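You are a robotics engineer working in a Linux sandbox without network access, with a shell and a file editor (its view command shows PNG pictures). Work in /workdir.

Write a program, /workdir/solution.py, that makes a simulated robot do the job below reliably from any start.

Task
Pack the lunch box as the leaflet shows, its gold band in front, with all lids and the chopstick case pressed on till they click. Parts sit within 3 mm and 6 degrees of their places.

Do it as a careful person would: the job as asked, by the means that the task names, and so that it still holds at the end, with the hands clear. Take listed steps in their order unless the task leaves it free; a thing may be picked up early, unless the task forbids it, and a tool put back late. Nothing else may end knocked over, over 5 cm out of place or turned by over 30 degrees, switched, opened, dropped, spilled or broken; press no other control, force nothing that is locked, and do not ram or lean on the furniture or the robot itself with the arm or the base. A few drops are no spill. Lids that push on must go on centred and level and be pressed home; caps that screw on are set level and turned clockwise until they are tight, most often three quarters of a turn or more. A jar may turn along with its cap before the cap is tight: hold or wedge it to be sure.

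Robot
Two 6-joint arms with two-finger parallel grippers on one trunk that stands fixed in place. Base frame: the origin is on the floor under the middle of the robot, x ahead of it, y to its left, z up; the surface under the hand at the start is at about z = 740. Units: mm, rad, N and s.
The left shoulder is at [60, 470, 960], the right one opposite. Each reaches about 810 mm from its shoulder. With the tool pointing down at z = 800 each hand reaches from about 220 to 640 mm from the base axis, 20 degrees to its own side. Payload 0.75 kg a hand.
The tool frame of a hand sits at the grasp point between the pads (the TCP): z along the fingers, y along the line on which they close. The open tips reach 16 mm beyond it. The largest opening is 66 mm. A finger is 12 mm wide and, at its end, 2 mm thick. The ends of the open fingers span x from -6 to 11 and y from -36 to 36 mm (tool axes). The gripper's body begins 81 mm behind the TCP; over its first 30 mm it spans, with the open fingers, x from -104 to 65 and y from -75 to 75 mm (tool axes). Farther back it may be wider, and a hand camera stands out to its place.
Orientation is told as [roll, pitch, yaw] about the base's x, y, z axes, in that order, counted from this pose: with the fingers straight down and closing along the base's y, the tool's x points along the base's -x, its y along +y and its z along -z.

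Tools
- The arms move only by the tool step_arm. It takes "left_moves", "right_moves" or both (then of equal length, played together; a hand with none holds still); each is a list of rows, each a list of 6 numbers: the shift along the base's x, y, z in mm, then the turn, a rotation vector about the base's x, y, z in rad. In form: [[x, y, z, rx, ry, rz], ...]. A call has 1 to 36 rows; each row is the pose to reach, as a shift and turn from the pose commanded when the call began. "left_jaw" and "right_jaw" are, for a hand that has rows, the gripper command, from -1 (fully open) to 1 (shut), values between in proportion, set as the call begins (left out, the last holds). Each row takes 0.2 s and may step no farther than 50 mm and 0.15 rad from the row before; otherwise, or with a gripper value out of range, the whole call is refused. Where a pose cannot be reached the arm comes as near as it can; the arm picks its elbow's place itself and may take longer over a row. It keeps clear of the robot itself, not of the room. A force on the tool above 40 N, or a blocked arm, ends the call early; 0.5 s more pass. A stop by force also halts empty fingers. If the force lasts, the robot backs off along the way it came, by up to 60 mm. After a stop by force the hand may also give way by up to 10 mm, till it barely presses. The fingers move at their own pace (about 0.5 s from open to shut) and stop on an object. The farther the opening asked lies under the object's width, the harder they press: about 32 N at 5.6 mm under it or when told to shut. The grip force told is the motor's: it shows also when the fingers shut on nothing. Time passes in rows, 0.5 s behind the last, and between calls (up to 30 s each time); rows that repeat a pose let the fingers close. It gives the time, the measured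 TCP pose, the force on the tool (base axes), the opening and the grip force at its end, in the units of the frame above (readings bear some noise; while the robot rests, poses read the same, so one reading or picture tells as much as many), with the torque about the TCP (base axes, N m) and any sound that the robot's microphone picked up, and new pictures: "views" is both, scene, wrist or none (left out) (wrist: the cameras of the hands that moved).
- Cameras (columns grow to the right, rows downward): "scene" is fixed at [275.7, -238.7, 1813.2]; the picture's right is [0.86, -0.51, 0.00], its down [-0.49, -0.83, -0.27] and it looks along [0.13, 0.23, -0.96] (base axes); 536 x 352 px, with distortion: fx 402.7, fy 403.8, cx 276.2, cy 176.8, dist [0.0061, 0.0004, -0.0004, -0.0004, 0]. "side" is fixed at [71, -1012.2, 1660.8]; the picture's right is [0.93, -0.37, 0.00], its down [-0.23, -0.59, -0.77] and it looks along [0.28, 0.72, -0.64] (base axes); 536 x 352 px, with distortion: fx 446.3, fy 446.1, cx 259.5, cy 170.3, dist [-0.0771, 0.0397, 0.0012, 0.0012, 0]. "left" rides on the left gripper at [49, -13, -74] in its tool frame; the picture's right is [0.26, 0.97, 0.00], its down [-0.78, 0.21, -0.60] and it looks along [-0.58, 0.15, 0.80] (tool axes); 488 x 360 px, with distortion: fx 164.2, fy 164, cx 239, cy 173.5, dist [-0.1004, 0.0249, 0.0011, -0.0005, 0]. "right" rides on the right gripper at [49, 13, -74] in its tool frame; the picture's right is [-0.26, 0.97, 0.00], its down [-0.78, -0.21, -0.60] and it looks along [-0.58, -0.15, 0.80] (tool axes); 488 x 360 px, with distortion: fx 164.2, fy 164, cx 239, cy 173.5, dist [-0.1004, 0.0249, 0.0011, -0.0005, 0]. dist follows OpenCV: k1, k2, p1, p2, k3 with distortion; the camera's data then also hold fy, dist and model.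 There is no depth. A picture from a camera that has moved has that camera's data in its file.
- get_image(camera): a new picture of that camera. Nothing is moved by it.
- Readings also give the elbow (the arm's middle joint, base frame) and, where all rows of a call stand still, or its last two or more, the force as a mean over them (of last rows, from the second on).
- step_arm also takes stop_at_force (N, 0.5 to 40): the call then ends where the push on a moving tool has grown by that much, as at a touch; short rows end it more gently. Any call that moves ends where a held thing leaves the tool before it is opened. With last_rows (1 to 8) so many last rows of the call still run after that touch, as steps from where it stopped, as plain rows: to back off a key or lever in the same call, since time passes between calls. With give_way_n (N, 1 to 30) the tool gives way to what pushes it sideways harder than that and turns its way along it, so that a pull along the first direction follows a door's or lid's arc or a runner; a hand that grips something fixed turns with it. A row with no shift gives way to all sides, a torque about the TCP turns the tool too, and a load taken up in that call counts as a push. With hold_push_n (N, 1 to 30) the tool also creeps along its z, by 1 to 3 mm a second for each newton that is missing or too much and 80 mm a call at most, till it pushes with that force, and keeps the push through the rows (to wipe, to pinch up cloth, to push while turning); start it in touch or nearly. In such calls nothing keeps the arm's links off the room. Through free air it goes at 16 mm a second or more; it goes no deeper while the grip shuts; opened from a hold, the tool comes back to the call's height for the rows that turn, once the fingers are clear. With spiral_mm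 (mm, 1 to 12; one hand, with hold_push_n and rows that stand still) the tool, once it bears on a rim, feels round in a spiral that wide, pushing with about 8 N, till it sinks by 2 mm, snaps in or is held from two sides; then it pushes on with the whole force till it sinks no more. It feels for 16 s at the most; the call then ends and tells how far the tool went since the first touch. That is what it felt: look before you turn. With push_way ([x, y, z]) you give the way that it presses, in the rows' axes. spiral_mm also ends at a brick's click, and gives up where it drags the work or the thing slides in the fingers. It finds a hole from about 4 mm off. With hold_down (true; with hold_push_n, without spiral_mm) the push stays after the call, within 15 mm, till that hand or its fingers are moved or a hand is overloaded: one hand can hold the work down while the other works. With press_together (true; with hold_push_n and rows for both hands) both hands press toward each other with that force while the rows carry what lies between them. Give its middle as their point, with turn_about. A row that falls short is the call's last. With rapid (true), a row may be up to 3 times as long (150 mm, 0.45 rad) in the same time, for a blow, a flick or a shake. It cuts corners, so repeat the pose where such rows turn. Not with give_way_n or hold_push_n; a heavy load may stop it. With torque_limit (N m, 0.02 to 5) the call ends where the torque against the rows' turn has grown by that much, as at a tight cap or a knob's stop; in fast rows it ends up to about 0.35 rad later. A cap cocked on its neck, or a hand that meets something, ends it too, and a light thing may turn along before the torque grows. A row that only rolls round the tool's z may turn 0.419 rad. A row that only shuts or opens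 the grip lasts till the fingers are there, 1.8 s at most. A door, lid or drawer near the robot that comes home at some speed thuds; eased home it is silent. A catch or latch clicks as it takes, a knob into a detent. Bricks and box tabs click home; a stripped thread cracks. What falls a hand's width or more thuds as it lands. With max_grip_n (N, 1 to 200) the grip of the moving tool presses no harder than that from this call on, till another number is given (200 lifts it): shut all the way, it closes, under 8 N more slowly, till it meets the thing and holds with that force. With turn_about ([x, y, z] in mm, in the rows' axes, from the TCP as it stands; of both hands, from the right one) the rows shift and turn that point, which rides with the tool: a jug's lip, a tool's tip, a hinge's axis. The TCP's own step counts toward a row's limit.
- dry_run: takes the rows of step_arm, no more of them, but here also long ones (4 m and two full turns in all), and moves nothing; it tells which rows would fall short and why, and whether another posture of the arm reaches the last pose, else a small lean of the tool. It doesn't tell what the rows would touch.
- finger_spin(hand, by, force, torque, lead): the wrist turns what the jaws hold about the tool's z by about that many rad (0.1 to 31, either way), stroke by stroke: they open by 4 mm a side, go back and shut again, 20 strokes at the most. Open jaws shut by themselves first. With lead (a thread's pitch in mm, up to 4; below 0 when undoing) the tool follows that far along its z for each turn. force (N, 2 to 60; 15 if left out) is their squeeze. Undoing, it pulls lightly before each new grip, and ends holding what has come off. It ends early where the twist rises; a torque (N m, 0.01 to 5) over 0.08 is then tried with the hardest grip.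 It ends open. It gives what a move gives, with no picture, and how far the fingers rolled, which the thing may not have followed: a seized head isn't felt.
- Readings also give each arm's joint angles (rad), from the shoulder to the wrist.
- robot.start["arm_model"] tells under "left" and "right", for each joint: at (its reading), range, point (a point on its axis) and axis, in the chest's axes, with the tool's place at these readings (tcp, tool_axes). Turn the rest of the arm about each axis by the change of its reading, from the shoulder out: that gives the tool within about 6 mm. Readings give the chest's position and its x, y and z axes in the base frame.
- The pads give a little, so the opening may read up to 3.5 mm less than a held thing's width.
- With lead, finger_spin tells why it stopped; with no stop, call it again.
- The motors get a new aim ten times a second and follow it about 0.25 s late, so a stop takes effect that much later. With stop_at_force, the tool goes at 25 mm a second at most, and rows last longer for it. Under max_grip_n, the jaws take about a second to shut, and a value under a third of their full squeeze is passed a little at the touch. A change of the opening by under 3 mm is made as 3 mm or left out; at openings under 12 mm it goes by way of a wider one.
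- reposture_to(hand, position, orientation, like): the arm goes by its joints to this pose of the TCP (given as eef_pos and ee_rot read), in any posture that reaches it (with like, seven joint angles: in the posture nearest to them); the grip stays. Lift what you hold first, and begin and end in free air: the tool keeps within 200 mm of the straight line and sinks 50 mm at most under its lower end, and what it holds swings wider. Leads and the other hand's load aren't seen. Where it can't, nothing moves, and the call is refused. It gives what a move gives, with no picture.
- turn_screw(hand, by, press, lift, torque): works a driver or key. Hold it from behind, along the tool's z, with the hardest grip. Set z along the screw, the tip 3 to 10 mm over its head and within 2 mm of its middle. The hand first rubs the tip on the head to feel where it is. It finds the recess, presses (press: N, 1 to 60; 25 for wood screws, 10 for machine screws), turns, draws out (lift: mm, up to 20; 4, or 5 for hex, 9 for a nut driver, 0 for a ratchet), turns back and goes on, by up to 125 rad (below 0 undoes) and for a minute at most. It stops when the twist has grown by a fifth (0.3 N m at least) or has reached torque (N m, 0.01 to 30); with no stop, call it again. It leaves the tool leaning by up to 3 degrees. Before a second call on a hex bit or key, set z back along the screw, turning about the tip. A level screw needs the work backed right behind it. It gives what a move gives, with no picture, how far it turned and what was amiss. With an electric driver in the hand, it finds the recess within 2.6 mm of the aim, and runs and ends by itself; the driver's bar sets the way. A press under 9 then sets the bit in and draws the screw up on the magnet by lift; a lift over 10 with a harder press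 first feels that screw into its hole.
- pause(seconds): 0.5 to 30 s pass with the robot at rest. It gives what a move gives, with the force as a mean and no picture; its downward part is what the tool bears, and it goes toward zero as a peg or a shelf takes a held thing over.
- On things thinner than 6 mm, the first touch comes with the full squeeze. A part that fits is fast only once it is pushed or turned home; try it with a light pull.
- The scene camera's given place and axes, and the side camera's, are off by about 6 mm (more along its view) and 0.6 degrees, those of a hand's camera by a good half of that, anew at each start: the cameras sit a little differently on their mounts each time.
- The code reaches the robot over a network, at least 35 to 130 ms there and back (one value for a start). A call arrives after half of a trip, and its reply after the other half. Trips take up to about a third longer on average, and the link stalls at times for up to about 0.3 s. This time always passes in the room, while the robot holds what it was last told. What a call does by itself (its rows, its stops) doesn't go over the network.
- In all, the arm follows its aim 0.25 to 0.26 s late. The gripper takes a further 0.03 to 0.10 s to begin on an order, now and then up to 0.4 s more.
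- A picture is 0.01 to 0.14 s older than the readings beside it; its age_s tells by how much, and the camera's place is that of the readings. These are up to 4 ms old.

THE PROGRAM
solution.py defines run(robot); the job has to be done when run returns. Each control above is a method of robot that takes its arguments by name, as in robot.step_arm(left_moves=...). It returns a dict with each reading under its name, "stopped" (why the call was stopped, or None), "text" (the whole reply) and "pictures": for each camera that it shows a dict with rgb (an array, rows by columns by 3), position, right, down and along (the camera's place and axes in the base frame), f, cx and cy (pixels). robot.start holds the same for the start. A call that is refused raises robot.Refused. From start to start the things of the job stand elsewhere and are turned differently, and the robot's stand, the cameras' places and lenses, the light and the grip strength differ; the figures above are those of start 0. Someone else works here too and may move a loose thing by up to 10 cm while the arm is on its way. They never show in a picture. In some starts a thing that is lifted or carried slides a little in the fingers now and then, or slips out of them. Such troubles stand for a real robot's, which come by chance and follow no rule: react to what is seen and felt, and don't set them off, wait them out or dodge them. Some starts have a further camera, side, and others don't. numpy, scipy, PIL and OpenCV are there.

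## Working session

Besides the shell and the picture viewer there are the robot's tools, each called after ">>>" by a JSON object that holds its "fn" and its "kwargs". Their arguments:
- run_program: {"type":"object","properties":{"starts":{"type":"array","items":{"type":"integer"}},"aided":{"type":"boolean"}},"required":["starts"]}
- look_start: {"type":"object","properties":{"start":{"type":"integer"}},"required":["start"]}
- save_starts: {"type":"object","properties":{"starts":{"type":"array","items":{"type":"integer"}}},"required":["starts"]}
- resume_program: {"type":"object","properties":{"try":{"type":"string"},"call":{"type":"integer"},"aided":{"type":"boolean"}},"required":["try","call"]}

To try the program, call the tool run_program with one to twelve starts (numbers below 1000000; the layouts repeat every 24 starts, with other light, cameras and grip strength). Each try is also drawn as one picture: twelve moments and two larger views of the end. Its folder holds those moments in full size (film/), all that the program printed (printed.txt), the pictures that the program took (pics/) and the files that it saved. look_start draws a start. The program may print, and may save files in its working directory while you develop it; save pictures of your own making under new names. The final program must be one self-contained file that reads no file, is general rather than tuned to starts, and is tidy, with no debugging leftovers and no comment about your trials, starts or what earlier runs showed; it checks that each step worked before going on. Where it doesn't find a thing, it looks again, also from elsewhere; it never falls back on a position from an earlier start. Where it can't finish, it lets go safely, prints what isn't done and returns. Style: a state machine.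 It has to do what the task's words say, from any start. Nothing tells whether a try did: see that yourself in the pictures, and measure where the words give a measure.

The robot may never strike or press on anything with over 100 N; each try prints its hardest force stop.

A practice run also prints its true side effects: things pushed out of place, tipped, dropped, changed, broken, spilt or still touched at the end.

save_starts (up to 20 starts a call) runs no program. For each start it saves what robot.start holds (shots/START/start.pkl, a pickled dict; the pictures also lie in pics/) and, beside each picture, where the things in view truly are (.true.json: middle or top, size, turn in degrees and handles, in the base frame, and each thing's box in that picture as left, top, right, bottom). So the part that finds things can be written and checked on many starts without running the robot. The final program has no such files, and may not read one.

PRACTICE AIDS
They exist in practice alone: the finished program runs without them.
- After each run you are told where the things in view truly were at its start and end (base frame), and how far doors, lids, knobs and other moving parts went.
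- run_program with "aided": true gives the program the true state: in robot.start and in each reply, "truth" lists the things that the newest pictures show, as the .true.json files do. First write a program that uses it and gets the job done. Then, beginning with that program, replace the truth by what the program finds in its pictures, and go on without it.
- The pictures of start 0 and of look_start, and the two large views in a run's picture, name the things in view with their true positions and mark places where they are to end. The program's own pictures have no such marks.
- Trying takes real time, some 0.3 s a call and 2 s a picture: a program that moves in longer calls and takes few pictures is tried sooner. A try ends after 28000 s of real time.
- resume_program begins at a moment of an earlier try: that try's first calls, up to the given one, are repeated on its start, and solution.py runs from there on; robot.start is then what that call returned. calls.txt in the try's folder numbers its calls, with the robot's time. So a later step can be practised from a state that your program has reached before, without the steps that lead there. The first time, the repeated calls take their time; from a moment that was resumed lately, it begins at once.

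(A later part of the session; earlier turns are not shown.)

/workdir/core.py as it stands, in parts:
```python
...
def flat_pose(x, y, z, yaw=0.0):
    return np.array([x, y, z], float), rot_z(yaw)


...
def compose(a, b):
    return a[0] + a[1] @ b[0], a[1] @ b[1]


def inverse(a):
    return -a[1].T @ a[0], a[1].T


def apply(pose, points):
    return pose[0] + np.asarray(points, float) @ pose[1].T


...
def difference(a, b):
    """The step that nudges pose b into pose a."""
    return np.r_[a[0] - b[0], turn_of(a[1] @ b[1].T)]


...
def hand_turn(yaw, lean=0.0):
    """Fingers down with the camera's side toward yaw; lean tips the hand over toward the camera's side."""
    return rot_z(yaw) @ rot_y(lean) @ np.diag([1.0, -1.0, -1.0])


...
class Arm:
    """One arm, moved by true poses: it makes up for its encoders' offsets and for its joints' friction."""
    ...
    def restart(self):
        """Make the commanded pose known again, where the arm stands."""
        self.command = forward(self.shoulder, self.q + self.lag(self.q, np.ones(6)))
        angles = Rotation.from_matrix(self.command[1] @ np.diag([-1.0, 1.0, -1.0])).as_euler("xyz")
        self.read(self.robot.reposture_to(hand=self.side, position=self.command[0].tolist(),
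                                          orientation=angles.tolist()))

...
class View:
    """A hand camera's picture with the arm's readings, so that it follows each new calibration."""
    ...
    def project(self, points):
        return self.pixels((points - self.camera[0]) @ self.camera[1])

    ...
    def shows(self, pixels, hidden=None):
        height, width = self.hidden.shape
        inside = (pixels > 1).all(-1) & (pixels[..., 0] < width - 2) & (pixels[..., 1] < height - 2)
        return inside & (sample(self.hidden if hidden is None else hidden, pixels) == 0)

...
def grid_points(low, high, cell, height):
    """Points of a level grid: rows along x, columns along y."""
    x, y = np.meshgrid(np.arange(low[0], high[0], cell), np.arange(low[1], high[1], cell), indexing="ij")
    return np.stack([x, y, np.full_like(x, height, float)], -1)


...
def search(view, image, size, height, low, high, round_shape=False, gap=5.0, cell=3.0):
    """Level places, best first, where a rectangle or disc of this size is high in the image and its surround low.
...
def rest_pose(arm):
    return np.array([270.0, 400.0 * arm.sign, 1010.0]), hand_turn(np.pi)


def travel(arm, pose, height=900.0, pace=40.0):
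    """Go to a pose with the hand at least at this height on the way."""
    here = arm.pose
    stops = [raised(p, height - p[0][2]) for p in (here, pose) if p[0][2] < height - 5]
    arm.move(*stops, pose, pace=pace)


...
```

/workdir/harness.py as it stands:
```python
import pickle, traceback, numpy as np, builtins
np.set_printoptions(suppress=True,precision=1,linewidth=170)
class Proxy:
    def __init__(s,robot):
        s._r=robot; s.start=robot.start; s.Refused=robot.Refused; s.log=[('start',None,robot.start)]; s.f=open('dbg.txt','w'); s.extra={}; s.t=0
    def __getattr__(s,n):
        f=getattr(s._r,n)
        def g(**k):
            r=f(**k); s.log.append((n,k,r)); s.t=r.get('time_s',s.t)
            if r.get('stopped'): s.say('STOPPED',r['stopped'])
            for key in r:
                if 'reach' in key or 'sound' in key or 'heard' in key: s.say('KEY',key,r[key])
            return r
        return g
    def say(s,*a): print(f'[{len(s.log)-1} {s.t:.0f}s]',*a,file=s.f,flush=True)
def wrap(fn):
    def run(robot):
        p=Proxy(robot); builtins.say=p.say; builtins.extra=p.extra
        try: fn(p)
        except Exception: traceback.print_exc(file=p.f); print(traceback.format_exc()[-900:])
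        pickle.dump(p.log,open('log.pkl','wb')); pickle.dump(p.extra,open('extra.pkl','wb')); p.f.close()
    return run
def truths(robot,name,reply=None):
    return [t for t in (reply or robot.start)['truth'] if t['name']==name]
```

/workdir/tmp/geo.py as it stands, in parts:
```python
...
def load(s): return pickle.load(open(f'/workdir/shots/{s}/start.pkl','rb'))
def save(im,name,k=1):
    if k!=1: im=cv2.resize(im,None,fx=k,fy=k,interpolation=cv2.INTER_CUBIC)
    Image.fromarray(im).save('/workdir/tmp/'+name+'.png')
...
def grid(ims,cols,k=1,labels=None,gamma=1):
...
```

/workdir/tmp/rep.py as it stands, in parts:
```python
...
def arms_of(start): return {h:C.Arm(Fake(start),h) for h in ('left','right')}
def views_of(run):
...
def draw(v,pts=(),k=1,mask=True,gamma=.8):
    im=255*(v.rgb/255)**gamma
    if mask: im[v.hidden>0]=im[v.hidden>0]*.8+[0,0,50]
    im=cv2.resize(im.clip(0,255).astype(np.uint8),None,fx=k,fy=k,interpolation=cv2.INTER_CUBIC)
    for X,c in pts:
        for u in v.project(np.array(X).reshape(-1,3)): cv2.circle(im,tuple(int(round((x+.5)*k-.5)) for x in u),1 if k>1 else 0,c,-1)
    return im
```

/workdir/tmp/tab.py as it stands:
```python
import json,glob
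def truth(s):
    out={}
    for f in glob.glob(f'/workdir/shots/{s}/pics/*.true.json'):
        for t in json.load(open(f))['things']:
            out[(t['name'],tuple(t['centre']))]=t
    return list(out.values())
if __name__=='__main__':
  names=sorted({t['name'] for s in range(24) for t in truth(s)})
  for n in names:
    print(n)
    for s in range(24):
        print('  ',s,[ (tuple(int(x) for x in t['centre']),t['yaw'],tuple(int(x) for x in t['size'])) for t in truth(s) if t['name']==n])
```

>>> {"fn": "run_program", "kwargs": {"starts": [3], "aided": true}}

```text
start 3: the program ran to its end; ended at 326 s after 186 calls; force stops 10, the hardest at 58 N; side effects: none; picture: runs/012_start3/film.png
truly, at the start (base frame, mm): lunch box middle [487.0, 63.0, 767.0], turned -86.0 degrees; long divider middle [559.0, 327.0, 767.0], turned -87.0 degrees; short divider middle [511.0, 324.0, 767.0], turned -87.0 degrees; small croquette middle [285.0, 426.0, 757.0], turned -86.0 degrees; small croquette middle [365.0, 432.0, 757.0], turned -86.0 degrees; chicken bite middle [291.0, 357.0, 760.0], turned -86.0 degrees; chicken bite middle [371.0, 363.0, 760.0], turned -86.0 degrees; rice roll slice middle [296.0, 290.0, 755.0], turned -86.0 degrees; rice roll slice middle [376.0, 296.0, 755.0], turned -86.0 degrees; kimchi cup middle [227.0, 99.0, 754.0], turned -82.0 degrees; kimchi cup middle [337.0, 78.0, 754.0], turned -17.0 degrees; cup lid middle [310.0, -2.0, 745.0], turned 139.0 degrees; cup lid middle [288.0, -74.0, 745.0], turned -90.0 degrees; lunch box lid middle [505.0, -210.0, 757.0], turned -96.0 degrees; chopstick case middle [278.0, -210.0, 749.0], turned -105.0 degrees; steel food tray middle [331.0, 361.0, 745.0], turned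 -86.0 degrees
truly, at the end (base frame, mm): lunch box middle [487.0, 63.0, 767.0], turned -86.0 degrees; long divider middle [559.0, 327.0, 767.0], turned -87.0 degrees; short divider middle [511.0, 324.0, 767.0], turned -87.0 degrees; small croquette middle [285.0, 426.0, 757.0], turned -86.0 degrees; small croquette middle [365.0, 432.0, 757.0], turned -86.0 degrees; chicken bite middle [291.0, 357.0, 760.0], turned -86.0 degrees; chicken bite middle [371.0, 363.0, 760.0], turned -86.0 degrees; rice roll slice middle [296.0, 290.0, 755.0], turned -86.0 degrees; rice roll slice middle [376.0, 296.0, 755.0], turned -86.0 degrees; kimchi cup middle [227.0, 99.0, 754.0], turned -82.0 degrees; kimchi cup middle [337.0, 78.0, 754.0], turned -17.0 degrees; cup lid middle [310.0, -2.0, 745.0], turned 139.0 degrees; cup lid middle [288.0, -74.0, 745.0], turned -90.0 degrees; lunch box lid middle [505.0, -210.0, 757.0], turned -96.0 degrees; chopstick case middle [278.0, -210.0, 749.0], turned -105.0 degrees; pizza box left lid wing middle [312.0, -477.0, 741.0], turned to 0.0 degrees (shut 90.0, open 0.0)
truly, parts that move: pizza box left lid wing turns from 90 (shut) to 0 (open) degrees: 0 at the start, 0 to 0 on the way, 0 at the end; pizza box lid flap turns from 90 (shut) to 0 (open) degrees: 0 at the start, 0 to 0 on the way, 0 at the end
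```

```bash
cd /workdir; cut -c1-200 runs/012_start3/dbg.txt
```

```text
[70 107s] [2.2 3.2 0. ]
[73 117s] rib back [-176.   57.]
[76 126s] rib back [-205.   57.]
[80 136s] rib back [-147.   57.]
[84 149s] rib back [-176.   77.]
[88 161s] rib right [94. 57.]
[91 165s] rib right [123.  63.]
[94 170s] rib right [65. 63.]
[97 174s] rib right [94. 80.]
[100 181s] long [180.  46.]
[103 188s] long [151.  46.]
[107 198s] long [180.  69.]
[111 209s] lunch box lid [180.  43.]
[114 215s] lunch box lid [-90.  43.]
[117 220s] lunch box lid [-132.   52.]
[120 223s] lunch box lid [-132.   80.]
[123 229s] cup lid [180.  43.]
[126 235s] cup lid [-90.  43.]
[129 240s] cup lid [-132.   52.]
[132 244s] cup lid [-132.   80.]
[135 249s] kimchi cup [180.  43.]
[138 255s] kimchi cup [-90.  43.]
[141 260s] kimchi cup [-132.   52.]
[144 264s] kimchi cup [-132.   80.]
[147 269s] chopstick case [180.  43.]
[150 276s] chopstick case [-90.  43.]
[150 276s] no chopstick case
[153 283s] chopstick case [-132.   80.]
[161 300s] 5 [ -1.9   1.1 749.5] [-4.2 -4.5  3.9] [ 3.5  1.4 -7.2 -1.6 10.   4.7] [-0.06, 0.24, -0.09]
[162 301s] 10 [ -1.2   1.3 744.7] [-2.6 -1.4  3.6] [ 3.2  0.8 -7.9 -2.4  9.   5.3] [-0.09, 0.28, -0.06]
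[163 302s] 13 [ -1.5   1.1 742.5] [-5.5 -4.1  9.7] [ 3.8 -2.9 -6.9 -4.9 12.3  7.1] [0.01, -0.02, -0.08]
[164 304s] 16 [ -1.3   1.  742.4] [-8.6 -5.3 27.5] [  3.  -14.5  -7.1  -5.   24.1   6.5] [-0.07, 0.14, -0.07]
[165 305s] STOPPED stopped in row 3 (right hand): the force on the tool passed its limit at 49 N (the readings are from after the stop); the commanded pose is now the measured one
[166 306s] 19 [ -1.6   0.8 742.5] [3.2 0.8 6.9] [  4.  -27.8  -5.2  -8.4  35.2  10.6] [-0.08, 0.21, -0.06]
[167 307s] STOPPED stopped in row 3 (right hand): the force on the tool passed its limit at 50 N (the readings are from after the stop); the commanded pose is now the measured one
[168 308s] 22 [ -1.5   0.8 742.5] [4.9 1.3 7.9] [  0.1 -41.5  -1.9   3.1  41.7  -3.8] [-0.14, 0.18, 0.0]
[169 309s] STOPPED stopped in row 2 (right hand): the force on the tool passed its limit at 52 N (the readings are from after the stop); the commanded pose is now the measured one
[170 309s] 26 [ -1.5   0.8 742.5] [4.8 0.6 7.6] [  0.1 -58.   -1.1   3.1  57.3  -3.8] [-0.12, 0.22, -0.03]
[171 310s] STOPPED stopped in row 2 (right hand): the force on the tool passed its limit at 55 N (the readings are from after the stop); the commanded pose is now the measured one
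[172 311s] 30 [ -1.5   0.8 742.5] [5.2 1.4 8.1] [ -1.3 -74.9   0.7   7.4  71.4  -9.1] [-0.12, 0.18, -0.01]
[173 312s] STOPPED stopped in row 2 (right hand): the force on the tool passed its limit at 57 N (the readings are from after the stop); the commanded pose is now the measured one
[174 313s] 36 [ -1.6   0.8 742.5] [4.4 1.6 8.3] [  -0.7 -100.3    3.8    6.    92.9   -7.3] [-0.11, 0.22, -0.01]
[175 314s] STOPPED stopped in row 2 (right hand): the force on the tool passed its limit at 55 N (the readings are from after the stop); the commanded pose is now the measured one
[176 315s] 44 [ -1.5   0.8 742.5] [3.5 0.8 8.3] [  -1.6 -135.5   11.1    7.5  115.9  -11.5] [-0.04, 0.09, 0.05]
[177 316s] STOPPED stopped in row 2 (right hand): the force on the tool passed its limit at 57 N (the readings are from after the stop); the commanded pose is now the measured one
[178 317s] 54 [ -1.5   0.8 742.5] [4.5 1.5 9.1] [  -1.7 -177.6   16.9    7.2  152.2  -11.2] [-0.11, 0.31, 0.04]
[179 318s] STOPPED stopped in row 2 (right hand): the force on the tool passed its limit at 58 N (the readings are from after the stop); the commanded pose is now the measured one
[180 319s] 44 [ -1.6   0.8 742.5] [4.2 0.7 8.6] [  -2.1 -136.6   13.4    9.5  112.   -13.8] [-0.16, 0.3, 0.04]
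[181 320s] STOPPED stopped in row 2 (right hand): the force on the tool passed its limit at 53 N (the readings are from after the stop); the commanded pose is now the measured one
[182 321s] 30 [ -1.6   0.8 742.5] [2.5 1.2 7.4] [ -2.1 -78.2   7.7   9.8  59.2 -14.1] [0.02, -0.08, 0.06]
[183 322s] STOPPED stopped in row 3 (right hand): the force on the tool passed its limit at 46 N (the readings are from after the stop); the commanded pose is now the measured one
[184 323s] 19 [ -1.6   0.7 742.5] [ 0.4 -0.1  7.2] [ -2.5 -29.6  -1.5  10.8  28.8 -15.6] [0.14, -0.32, 0.03]
[185 324s] 10 [ -1.2   1.1 743. ] [-3.2 -2.6 -0.1] [ -1.8   7.3  -7.1  10.2   1.1 -14.3] [0.16, -0.22, -0.06]
```

```bash
cd /workdir/tmp; cat > t6.py <<'E'
from rep import *
L,A,V=views_of('012_start3'); box=A['left'].X['box']
b=box if box[1][1,0]<0 else C.compose(box,C.flat_pose(0,0,0,np.pi))
W=V[23:]
def ortho(v,pose,o,a,c,ra,rc,k=8,g=5,gamma=.5,gain=1):
    "plane through o with axes a (right), c (up) in pose's frame"
    s,t=np.meshgrid(np.arange(ra[0],ra[1],1/k),np.arange(rc[1],rc[0],-1/k))
    X=C.apply(pose,np.array(o)+s[...,None]*np.array(a)+t[...,None]*np.array(c)); uv=v.project(X).astype(np.float32)
    im=cv2.remap(v.rgb,uv[...,0],uv[...,1],cv2.INTER_CUBIC).clip(0,255); im=(255*(gain*im/255).clip(0,1)**gamma).astype(np.uint8)
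    for x in range(int(np.ceil(ra[0]/g))*g,int(ra[1]),g): im[::6,int((x-ra[0])*k)]=(0,255,255) if x==0 else (255,255,0)
    for y in range(int(np.ceil(rc[0]/g))*g+g,int(rc[1]),g): im[int((rc[1]-y)*k),::6]=(0,255,255) if y%(10*g)==0 else (255,255,0)
    return im
if __name__=='__main__':
    ims=[ortho(v,b,[0,82.5-3,0],[1,0,0],[0,0,1],(-22,22),(-5,65),gain=3.5,gamma=.9) for v in W[:4]]
    ims+=[ortho(v,b,[110-3,0,0],[0,-1,0],[0,0,1],(-22,22),(-5,65),gain=3.5,gamma=.9) for v in W[4:8]]
    save(grid(ims,4),'a')
E
python3 t6.py
```

```text
(no output)
```

View /workdir/tmp/a.png

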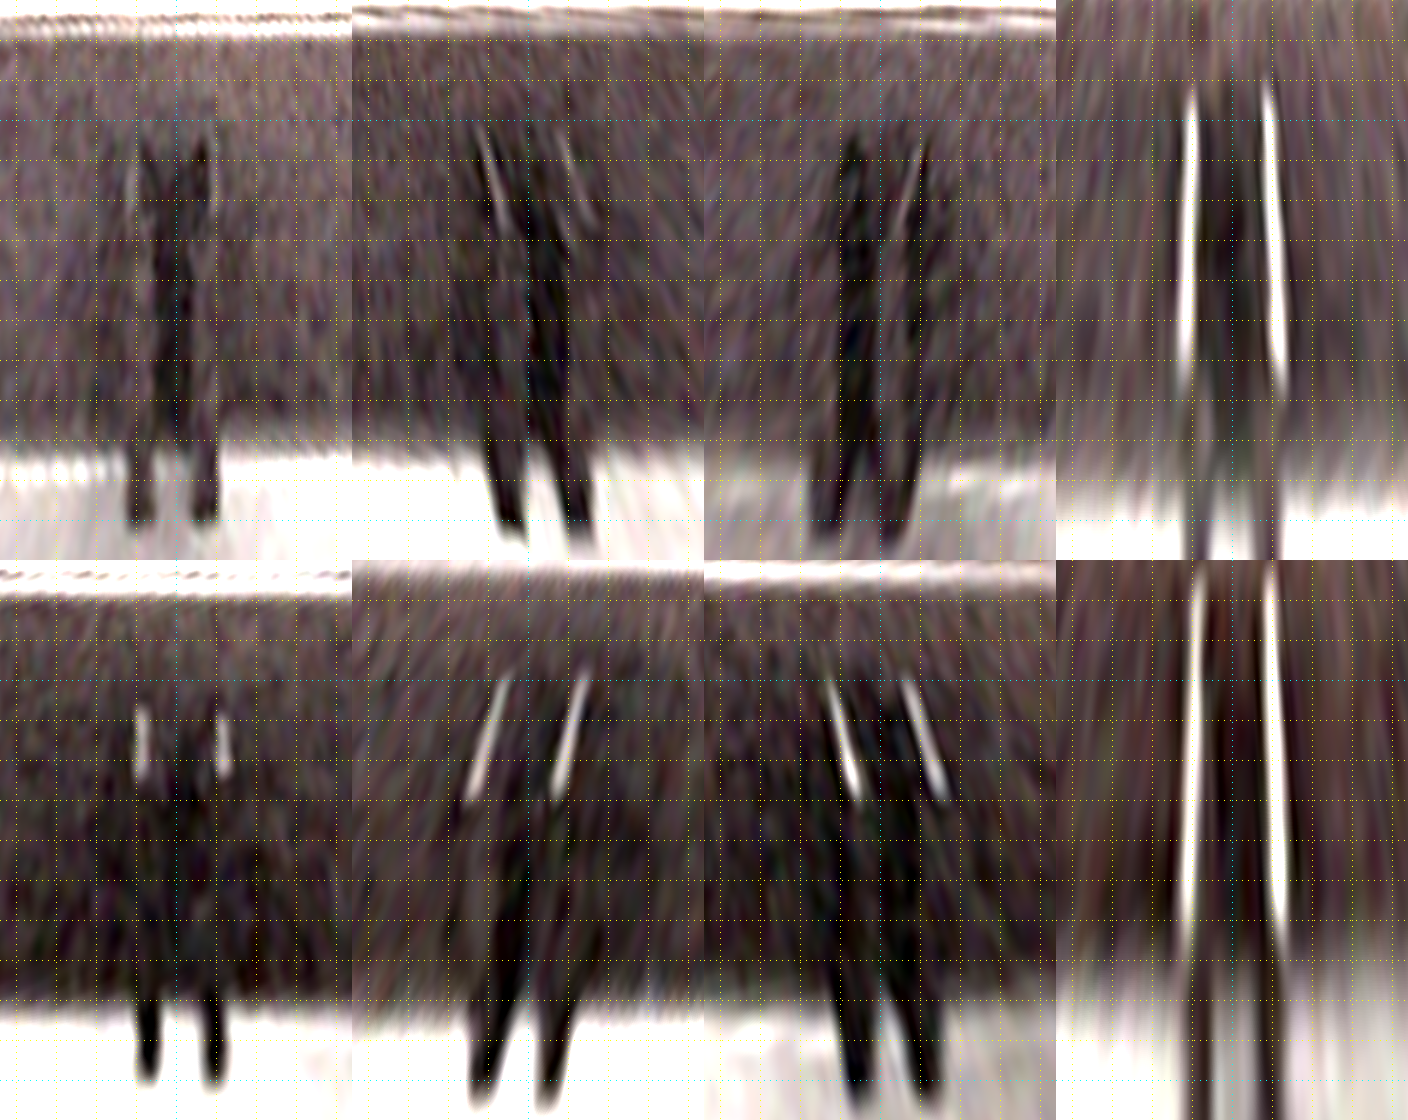

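```bash
cd /workdir/tmp; cat > t7.py <<'E'
from t6 import *
d=np.array([2.2,3.2,0])
lp=C.flat_pose(559+2.2,327+3.2,744,np.radians(-87)); sp=C.flat_pose(511+2.2,324+3.2,744,np.radians(-87))
ims=[ortho(v,lp,[0,-2,0],[1,0,0],[0,0,1],(-125,125),(-10,55),k=3.5,gamma=.8,g=10) for v in W[8:11]]
ims+=[ortho(v,sp,[0,-2,0],[1,0,0],[0,0,1],(-125,125),(-10,55),k=3.5,gamma=.8,g=10) for v in W[8:11]]
a=grid([ims[i] for i in (0,3,1,4,2,5)],2)
c=grid([draw(v,mask=False,k=2,gamma=.7)[:330,190:770] for v in W[11:23:1]],3,k=1)
save(a,'a'); save(c,'b')
E
python3 t7.py
```

```text
(no output)
```

View /workdir/tmp/a.png

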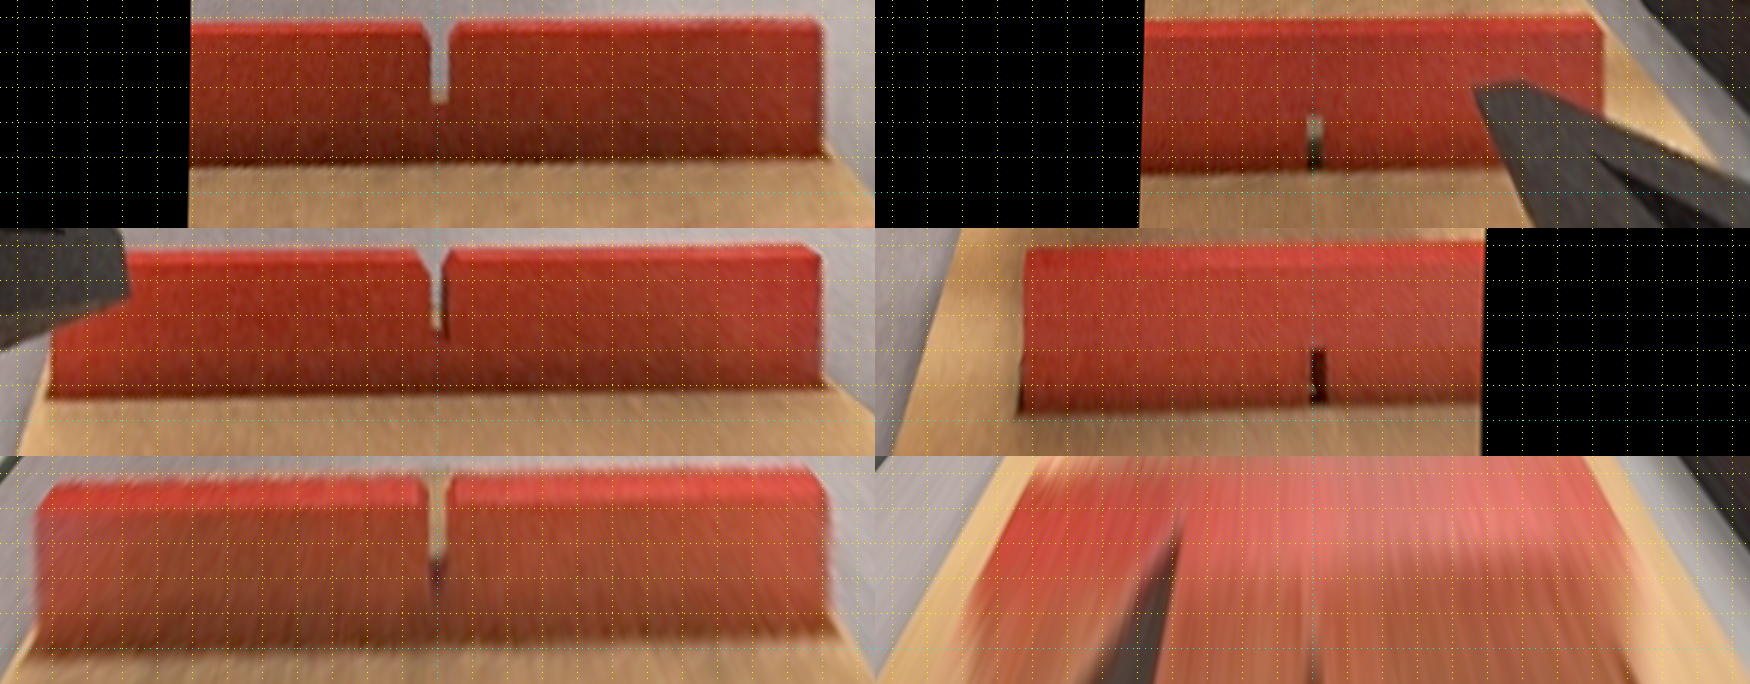

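View /workdir/tmp/b.png

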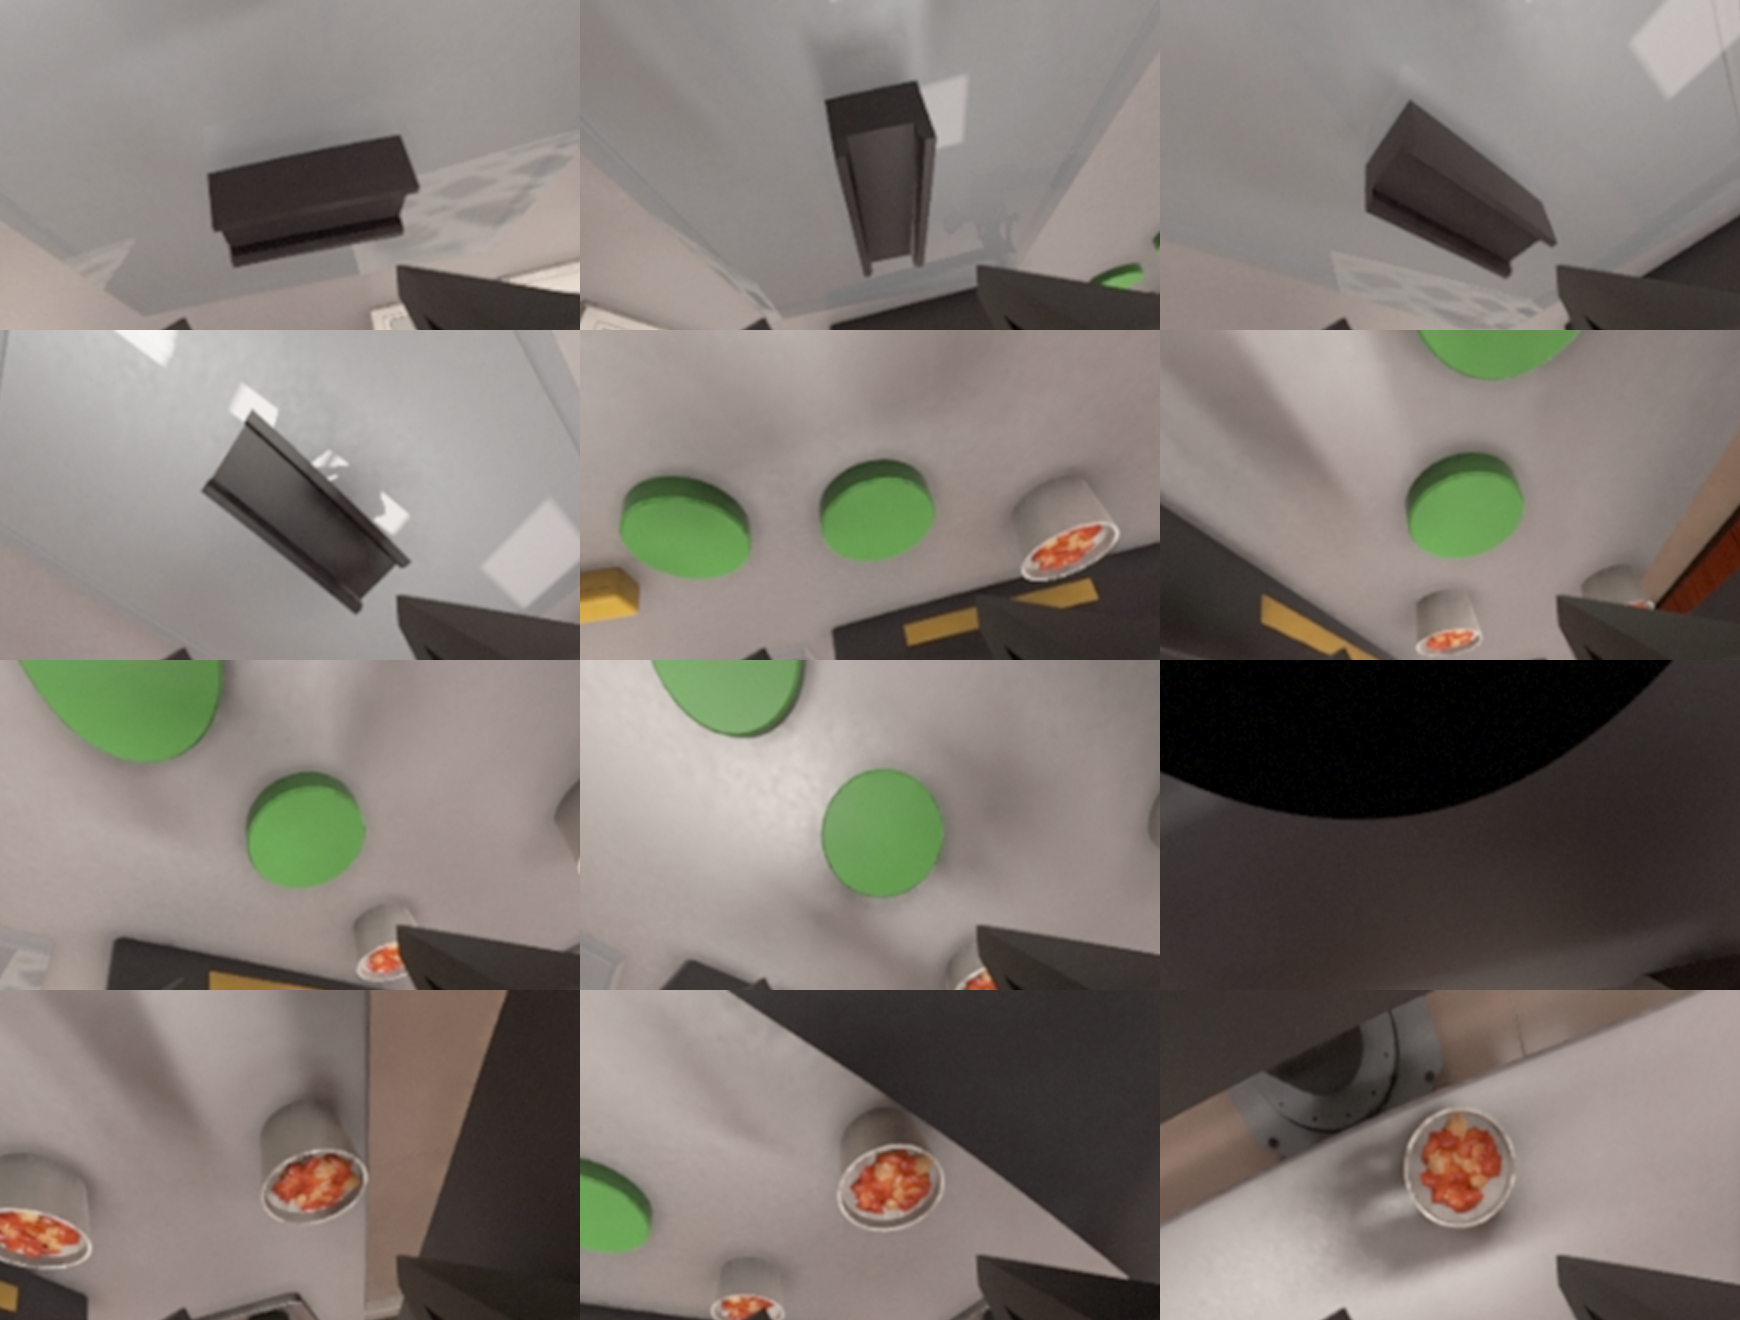

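```bash
cd /workdir/tmp; cat > t8.py <<'E'
from t6 import *
lp=C.flat_pose(505+2.2,-210+3.2,740,np.radians(-96))
for v in W[11:15]: print(C.apply(C.inverse(lp),v.camera[0]))
ims=[ortho(W[11],lp,[0,-12,0],[1,0,0],[0,0,1],(-40,40),(0,50),k=7,gamma=.9,gain=2),ortho(W[12],lp,[30,0,0],[0,1,0],[0,0,1],(-40,40),(0,50),k=7,gamma=.9,gain=2),
ortho(W[14],lp,[0,0,35],[1,0,0],[0,1,0],(-40,40),(-25,25),k=7,gamma=.9,gain=2)]
cp=C.flat_pose(227+2.2,99+3.2,740,0)
ims+=[ortho(W[20],cp,[0,0,0],[1,0,0],[0,0,1],(-40,40),(-15,35),k=7,gamma=1),ortho(W[22],cp,[0,0,28],[1,0,0],[0,1,0],(-40,40),(-25,25),k=7,gamma=1)]
ims+=[ortho(W[18],C.flat_pose(310+2.2,-2+3.2,740),[0,0,10],[1,0,0],[0,1,0],(-40,40),(-25,25),k=7,gamma=1)]
a=grid(ims,3)
b=grid([draw(v,mask=False,k=2,gamma=1)[:330,190:750] for v in W[23:26]],3)
save(np.vstack([a,b]),'a')
E
python3 t8.py
```

```text
[  11.05 -102.24  110.25]
[101.64  10.87 111.75]
[ 71.92 -52.32 124.11]
[ 21.91 -13.37 153.47]
```

View /workdir/tmp/a.png

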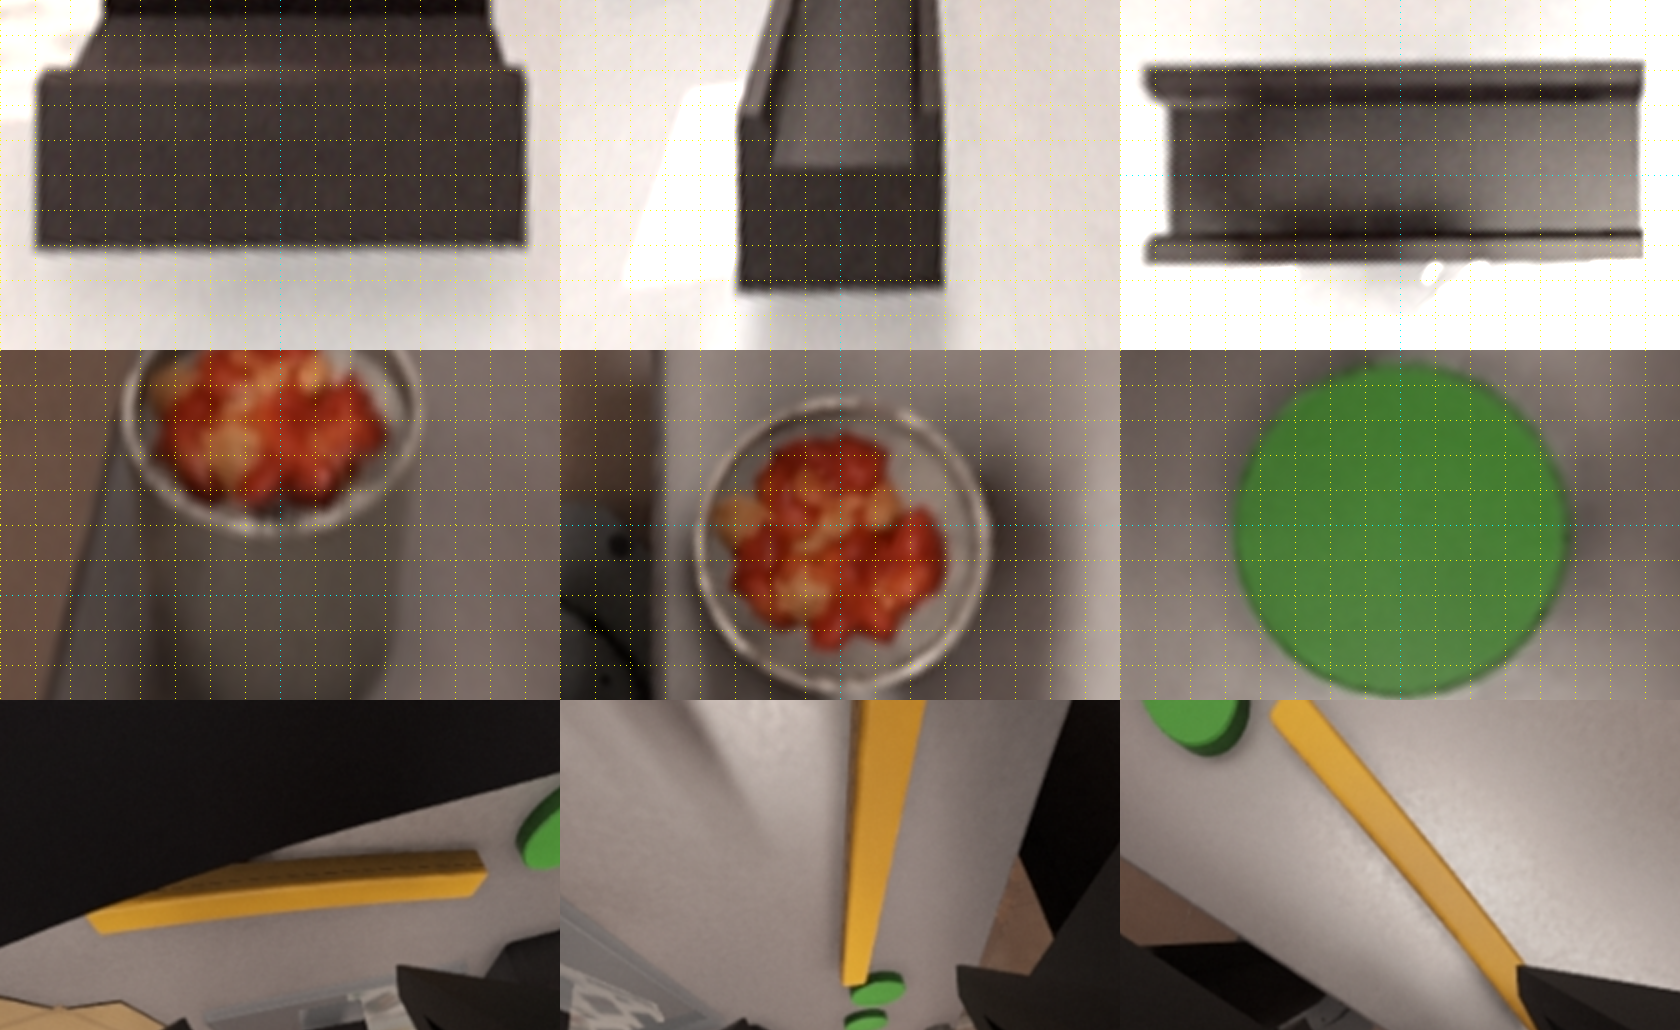

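```bash
cd /workdir
cd tmp; cat > t9.py <<'E'
from rep import *
from tab import truth
import collections
S=collections.defaultdict(list)
for s in range(24):
    st=load(s); A=arms_of(st)
    for h,a in A.items():
        v=C.View(st['pictures'][h],a)
        import json
        T=json.load(open(f'/workdir/shots/{s}/pics/000_{h}.true.json'))['things']
        lin=np.log(v.rgb+4); ch=np.stack([lin[...,0]-lin[...,1],lin[...,2]-lin[...,1],lin.mean(2)],-1)
        g=C.grid_points([300,-300],[600,300],6,740); px=v.project(g); ok=v.shows(px); u=px[ok].round().astype(int); c=ch[u[:,1],u[:,0]]
        c=c[c[:,2]>np.percentile(c[:,2],50)]; w=np.median(c,0); S['table'].append(w)
        for t in T:
            k=[k for k in t if 'box' in k or 'pix' in k][0]; l,tp,r,b=t[k]
            if r-l<8 or b-tp<8: continue
            x,y=(l+r)/2,(tp+b)/2; m=np.zeros(v.hidden.shape,bool); m[int(y-1):int(y+2),int(x-1):int(x+2)]=1
            if not m.any() or v.hidden[max(0,int(tp)-12):int(b)+12,max(0,int(l)-12):int(r)+12].any(): continue
            S[t['name']].append(np.median(ch[m],0)-w)
for k,x in S.items():
    x=np.array(x); print(f'{k:20s}',len(x),np.percentile(x,[5,50,95],axis=0).T.ravel())
E
python3 t9.py
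```

```text
Traceback (most recent call last):
  File "/workdir/tmp/t9.py", line 15, in <module>
    k=[k for k in t if 'box' in k or 'pix' in k][0]; l,tp,r,b=t[k]
      ~~~~~~~~~~~~~~~~~~~~~~~~~~~~~~~~~~~~~~~~~~^^^
IndexError: list index out of range
```

```bash
cd /workdir/tmp; cat > t9.py <<'E'
from rep import *
from tab import truth
import collections
S=collections.defaultdict(list)
for run in ('011_start0','011_start9','011_start23','012_start3'):
    L,A,V=views_of(run); T=truth(int(run.split('start')[1])); box=A['left'].X['box']; d=np.r_[box[0][:2]-[t for t in T if t['name']=='lunch box'][0]['centre'][:2],0]
    for v in V[3:29]:
        lin=np.log(v.rgb+4); ch=np.stack([lin[...,0]-lin[...,1],lin[...,2]-lin[...,1],lin.mean(2)],-1)
        g=C.grid_points([300,-300],[600,300],6,740); px=v.project(g); ok=v.shows(px); u=px[ok].round().astype(int); c=ch[u[:,1],u[:,0]]
        c=c[c[:,2]>np.percentile(c[:,2],50)]; w=np.median(c,0); S['table '+run+v.arm.side].append(w)
        def add(n,X):
            X=np.array(X,float).reshape(-1,3); px=v.project(X); ok=v.shows(px)&((X-v.camera[0])[:,2]<-.6*np.linalg.norm(X-v.camera[0],axis=1))
            for u in px[ok].round().astype(int): S[n].append(ch[u[1],u[0]]-w)
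        for t in T:
            P=C.flat_pose(*(t['centre']+d),np.radians(t['yaw'])); h=t['size'][2]/2; n=t['name']
            ring=lambda r,z:C.apply(P,[[r*np.cos(a),r*np.sin(a),z] for a in np.arange(0,6.2,.8)])
            if n in('small croquette','chicken bite','cup lid','kimchi cup'): add(n,ring(8,h-3))
            if n=='rice roll slice': add(n,ring(16,h)); add('filling',ring(5,h))
            if n=='chopstick case': add(n,C.apply(P,[[x,0,h] for x in(-60,0,60)]))
            if n=='long divider': add(n,C.apply(P,[[x,0,8] for x in(-60,-30,30,60)])); add('holder',C.apply(P,[[x,-66 if 0 else 10,-13] for x in(-60,0,60)]))
            if n=='lunch box lid': add(n,ring(65,-5)); add('clip',C.apply(P,[[x,0,10] for x in(-20,0,20)])); add('card',[[P[0][0]-80,P[0][1]-260,741]])
            if n=='steel food tray': add(n,C.apply(P,[[x,0,-1] for x in(-90,-35,35,90)]))
            if n=='lunch box':
                add('box floor',ring(30,-23))
                Q=C.flat_pose(*box[0],np.radians(t['yaw']))
                if C.apply(C.inverse(Q),v.camera[0])[1]<-170: add('band',C.apply(Q,[[x,-87,z] for x in(-30,0,30) for z in (27,)]))
        add('floor',[[x,y,740] for x in(150,170) for y in(-300,-200,200,300)])
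for k,x in S.items():
    x=np.array(x); print(f'{k:26s}{len(x):5d}',*np.percentile(x,[5,50,95],axis=0).T)
E
python3 t9.py
```

```text
table 011_start0left         13 [0.02 0.03 0.04] [0.   0.01 0.01] [5.01 5.09 5.23]
box floor                   758 [-0.03  0.02  0.11] [-0.03  0.01  0.04] [-1.37 -0.88 -0.31]
band                         36 [0.13 0.21 0.28] [-0.67 -0.4  -0.34] [-0.77 -0.42 -0.07]
long divider                173 [0.81 1.   1.19] [-0.6  -0.5  -0.37] [-1.41 -1.06 -0.7 ]
holder                      145 [0.47 1.01 1.17] [-0.64 -0.5  -0.34] [-1.56 -1.09 -0.49]
cup lid                     765 [-0.66 -0.59 -0.48] [-0.82 -0.75 -0.62] [-0.54 -0.4  -0.23]
lunch box lid               374 [-0.08 -0.04 -0.  ] [0.   0.02 0.03] [-0.33 -0.11  0.12]
chopstick case               72 [0.03 0.2  0.24] [-1.11 -0.92 -0.58] [-0.32 -0.2  -0.01]
small croquette             305 [0.07 0.2  0.29] [-1.13 -0.95 -0.68] [-0.35 -0.17  0.02]
chicken bite                450 [0.67 0.77 0.91] [-0.54 -0.37 -0.26] [-1.43 -1.11 -0.84]
rice roll slice             596 [-0.13 -0.04  0.01] [-0.1  -0.04  0.01] [0.13 0.33 0.43]
filling                     599 [-0.06  0.13  0.39] [-0.99 -0.4  -0.13] [-0.37  0.01  0.22]
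clip                        142 [-0.01  0.05  0.11] [-0.03  0.01  0.04] [-1.55 -1.22 -0.77]
steel food tray              86 [-0.01  0.05  0.12] [-0.08 -0.04  0.  ] [-0.66 -0.35  0.1 ]
kimchi cup                  779 [0.33 0.67 1.02] [-0.61 -0.42 -0.25] [-0.84 -0.41 -0.03]
floor                        67 [0.09 0.19 0.24] [-0.18 -0.14 -0.02] [-2.12 -0.61 -0.44]
table 011_start0right        13 [0.01 0.04 0.05] [0.01 0.02 0.03] [5.1  5.18 5.31]
card                         10 [0.11 0.15 0.18] [-0.33 -0.32 -0.27] [-0.17 -0.08  0.01]
table 011_start9right        13 [0.01 0.04 0.08] [-0.01  0.    0.01] [5.12 5.26 5.34]
table 011_start9left         13 [0.06 0.07 0.08] [-0.01 -0.01  0.  ] [5.13 5.18 5.3 ]
table 011_start23left        13 [0.06 0.07 0.1 ] [-0.02 -0.01  0.  ] [5.03 5.18 5.28]
table 011_start23right       13 [0.09 0.12 0.15] [-0.03 -0.02 -0.01] [5.06 5.2  5.33]
table 012_start3left         16 [0.03 0.05 0.08] [-0.02 -0.01 -0.01] [4.11 5.13 5.24]
table 012_start3right        10 [0.05 0.07 0.09] [-0.05 -0.04 -0.03] [4.84 4.96 5.07]
```

```bash
cd /workdir; cat > solution.py <<'E'
import sys; sys.path.insert(0,'/workdir')
from core import *
import harness
@harness.wrap
def run(robot):
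    arms=[Arm(robot,'left'),Arm(robot,'right')]
    for a in arms: a.restart(); travel(a,rest_pose(a))
    a=arms[1]; first=True
    for z in (770,900):
      for yaw in (180,90,0,-90):
        out=[]
        for y in (60,0,-80,-160,-240):
            p=(np.array([340.,min(y,-60),z]),hand_turn(np.radians(yaw)))
            rows=[difference((np.array([330.,-300,900]),hand_turn(np.radians(-135 if yaw in(-90,0) else 135))),a.command).tolist()]
            if yaw==0: rows.append(difference((np.array([330.,-300,900]),hand_turn(np.radians(-45))),a.command).tolist())
            n=len(rows); xs=list(range(290,90,-10))
            rows+=[difference(p,a.command).tolist()]+[difference((np.array([x,y,z],float),p[1]),a.command).tolist() for x in xs]
            r=robot.dry_run(right_moves=rows)
            if first: say(r); first=False
            extra[z,yaw,y]=(n+1,xs,r)
E
```

```text
(no output)
```

>>> {"fn": "run_program", "kwargs": {"starts": [3]}}

```text
start 3: the program ran to its end; ended at 12 s after 44 calls; force stops 0; side effects: none; picture: runs/013_start3/film.png
truly, at the start (base frame, mm): lunch box middle [487.0, 63.0, 767.0], turned -86.0 degrees; long divider middle [559.0, 327.0, 767.0], turned -87.0 degrees; short divider middle [511.0, 324.0, 767.0], turned -87.0 degrees; small croquette middle [285.0, 426.0, 757.0], turned -86.0 degrees; small croquette middle [365.0, 432.0, 757.0], turned -86.0 degrees; chicken bite middle [291.0, 357.0, 760.0], turned -86.0 degrees; chicken bite middle [371.0, 363.0, 760.0], turned -86.0 degrees; rice roll slice middle [296.0, 290.0, 755.0], turned -86.0 degrees; rice roll slice middle [376.0, 296.0, 755.0], turned -86.0 degrees; kimchi cup middle [227.0, 99.0, 754.0], turned -82.0 degrees; kimchi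 cup middle [337.0, 78.0, 754.0], turned -17.0 degrees; cup lid middle [310.0, -2.0, 745.0], turned 139.0 degrees; cup lid middle [288.0, -74.0, 745.0], turned -90.0 degrees; lunch box lid middle [505.0, -210.0, 757.0], turned -96.0 degrees; chopstick case middle [278.0, -210.0, 749.0], turned -105.0 degrees; steel food tray middle [331.0, 361.0, 745.0], turned -86.0 degrees
truly, at the end (base frame, mm): lunch box middle [487.0, 63.0, 767.0], turned -86.0 degrees; long divider middle [559.0, 327.0, 767.0], turned -87.0 degrees; short divider middle [511.0, 324.0, 767.0], turned -87.0 degrees; small croquette middle [285.0, 426.0, 757.0], turned -86.0 degrees; small croquette middle [365.0, 432.0, 757.0], turned -86.0 degrees; chicken bite middle [291.0, 357.0, 760.0], turned -86.0 degrees; chicken bite middle [371.0, 363.0, 760.0], turned -86.0 degrees; rice roll slice middle [296.0, 290.0, 755.0], turned -86.0 degrees; rice roll slice middle [376.0, 296.0, 755.0], turned -86.0 degrees; kimchi cup middle [227.0, 99.0, 754.0], turned -82.0 degrees; kimchi cup middle [337.0, 78.0, 754.0], turned -17.0 degrees; cup lid middle [310.0, -2.0, 745.0], turned 139.0 degrees; cup lid middle [288.0, -74.0, 745.0], turned -90.0 degrees; lunch box lid middle [505.0, -210.0, 757.0], turned -96.0 degrees; chopstick case middle [278.0, -210.0, 749.0], turned -105.0 degrees; steel food tray middle [331.0, 361.0, 745.0], turned -86.0 degrees
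```

```bash
cd /workdir; cut -c1-1200 runs/013_start3/dbg.txt; python3 - <<'E'
import pickle
X=pickle.load(open('runs/013_start3/extra.pkl','rb'))
print(X[770,180,-80][2]['text'][:1500])
E
```

```text
[5 6s] {'stopped': None, 'text': "right hand would fall short: row 12, 13, 14, 15, 16, 17, 18, 19, 20, 21, 22 (row 12: the arm would meet the robot's body; short by 6.0 mm and 0.0 rad; no clear posture reaches the last pose from here)", 'right hand would fall short': "row 12, 13, 14, 15, 16, 17, 18, 19, 20, 21, 22 (row 12: the arm would meet the robot's body; short by 6.0 mm and 0.0 rad; no clear posture reaches the last pose from here)", 'pictures': {}}
[25 6s] KEY every row is in reach 
[26 6s] KEY every row is in reach 
[27 6s] KEY every row is in reach 
[28 6s] KEY every row is in reach 
[29 6s] KEY every row is in reach 
[30 6s] KEY every row is in reach 
[31 6s] KEY every row is in reach 
[32 6s] KEY every row is in reach 
[33 6s] KEY every row is in reach 
[34 6s] KEY every row is in reach 
[40 6s] KEY every row is in reach 
[41 6s] KEY every row is in reach 
[42 6s] KEY every row is in reach 
[43 6s] KEY every row is in reach 
[44 6s] KEY every row is in reach 
right hand would fall short: row 12, 13, 14, 15, 16, 17, 18, 19, 20, 21, 22 (row 12: the arm would meet the robot's body; short by 6.0 mm and 0.0 rad; no clear posture reaches the last pose from here)
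```

```bash
cd /workdir; python3 - <<'E'
import pickle,re
X=pickle.load(open('runs/013_start3/extra.pkl','rb'))
for k,(n,xs,r) in X.items():
    m=re.search(r'row (\d+): ([^;]*); short by ([\d.]+)',r['text'])
    if m: i=int(m[1])-1-n; print(k,xs[i]+float(m[3]) if i>=0 else 'early',m[2][-12:],end=' | ')
    else: print(k,'ok',end=' | ')
    if k[2]==-240: print()
E
```

```text
(770, 180, 60) 206.0 robot's body | (770, 180, 0) 207.0 robot's body | (770, 180, -80) 206.0 robot's body | (770, 180, -160) 206.0 robot's body | (770, 180, -240) 206.0 robot's body | 
(770, 90, 60) 238.0 robot's body | (770, 90, 0) 238.0 robot's body | (770, 90, -80) 239.0 robot's body | (770, 90, -160) 239.0 robot's body | (770, 90, -240) 239.0 robot's body | 
(770, 0, 60) early he shoulder) | (770, 0, 0) early he shoulder) | (770, 0, -80) early he shoulder) | (770, 0, -160) early he shoulder) | (770, 0, -240) early he shoulder) | 
(770, -90, 60) 238.0 robot's body | (770, -90, 0) 238.0 robot's body | (770, -90, -80) 239.0 robot's body | (770, -90, -160) 239.0 robot's body | (770, -90, -240) 239.0 robot's body | 
(900, 180, 60) ok | (900, 180, 0) ok | (900, 180, -80) ok | (900, 180, -160) ok | (900, 180, -240) ok | 
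(900, 90, 60) ok | (900, 90, 0) ok | (900, 90, -80) ok | (900, 90, -160) ok | (900, 90, -240) ok | 
(900, 0, 60) early he shoulder) | (900, 0, 0) early he shoulder) | (900, 0, -80) early he shoulder) | (900, 0, -160) early he shoulder) | (900, 0, -240) early he shoulder) | 
(900, -90, 60) ok | (900, -90, 0) ok | (900, -90, -80) ok | (900, -90, -160) ok | (900, -90, -240) ok | 
```

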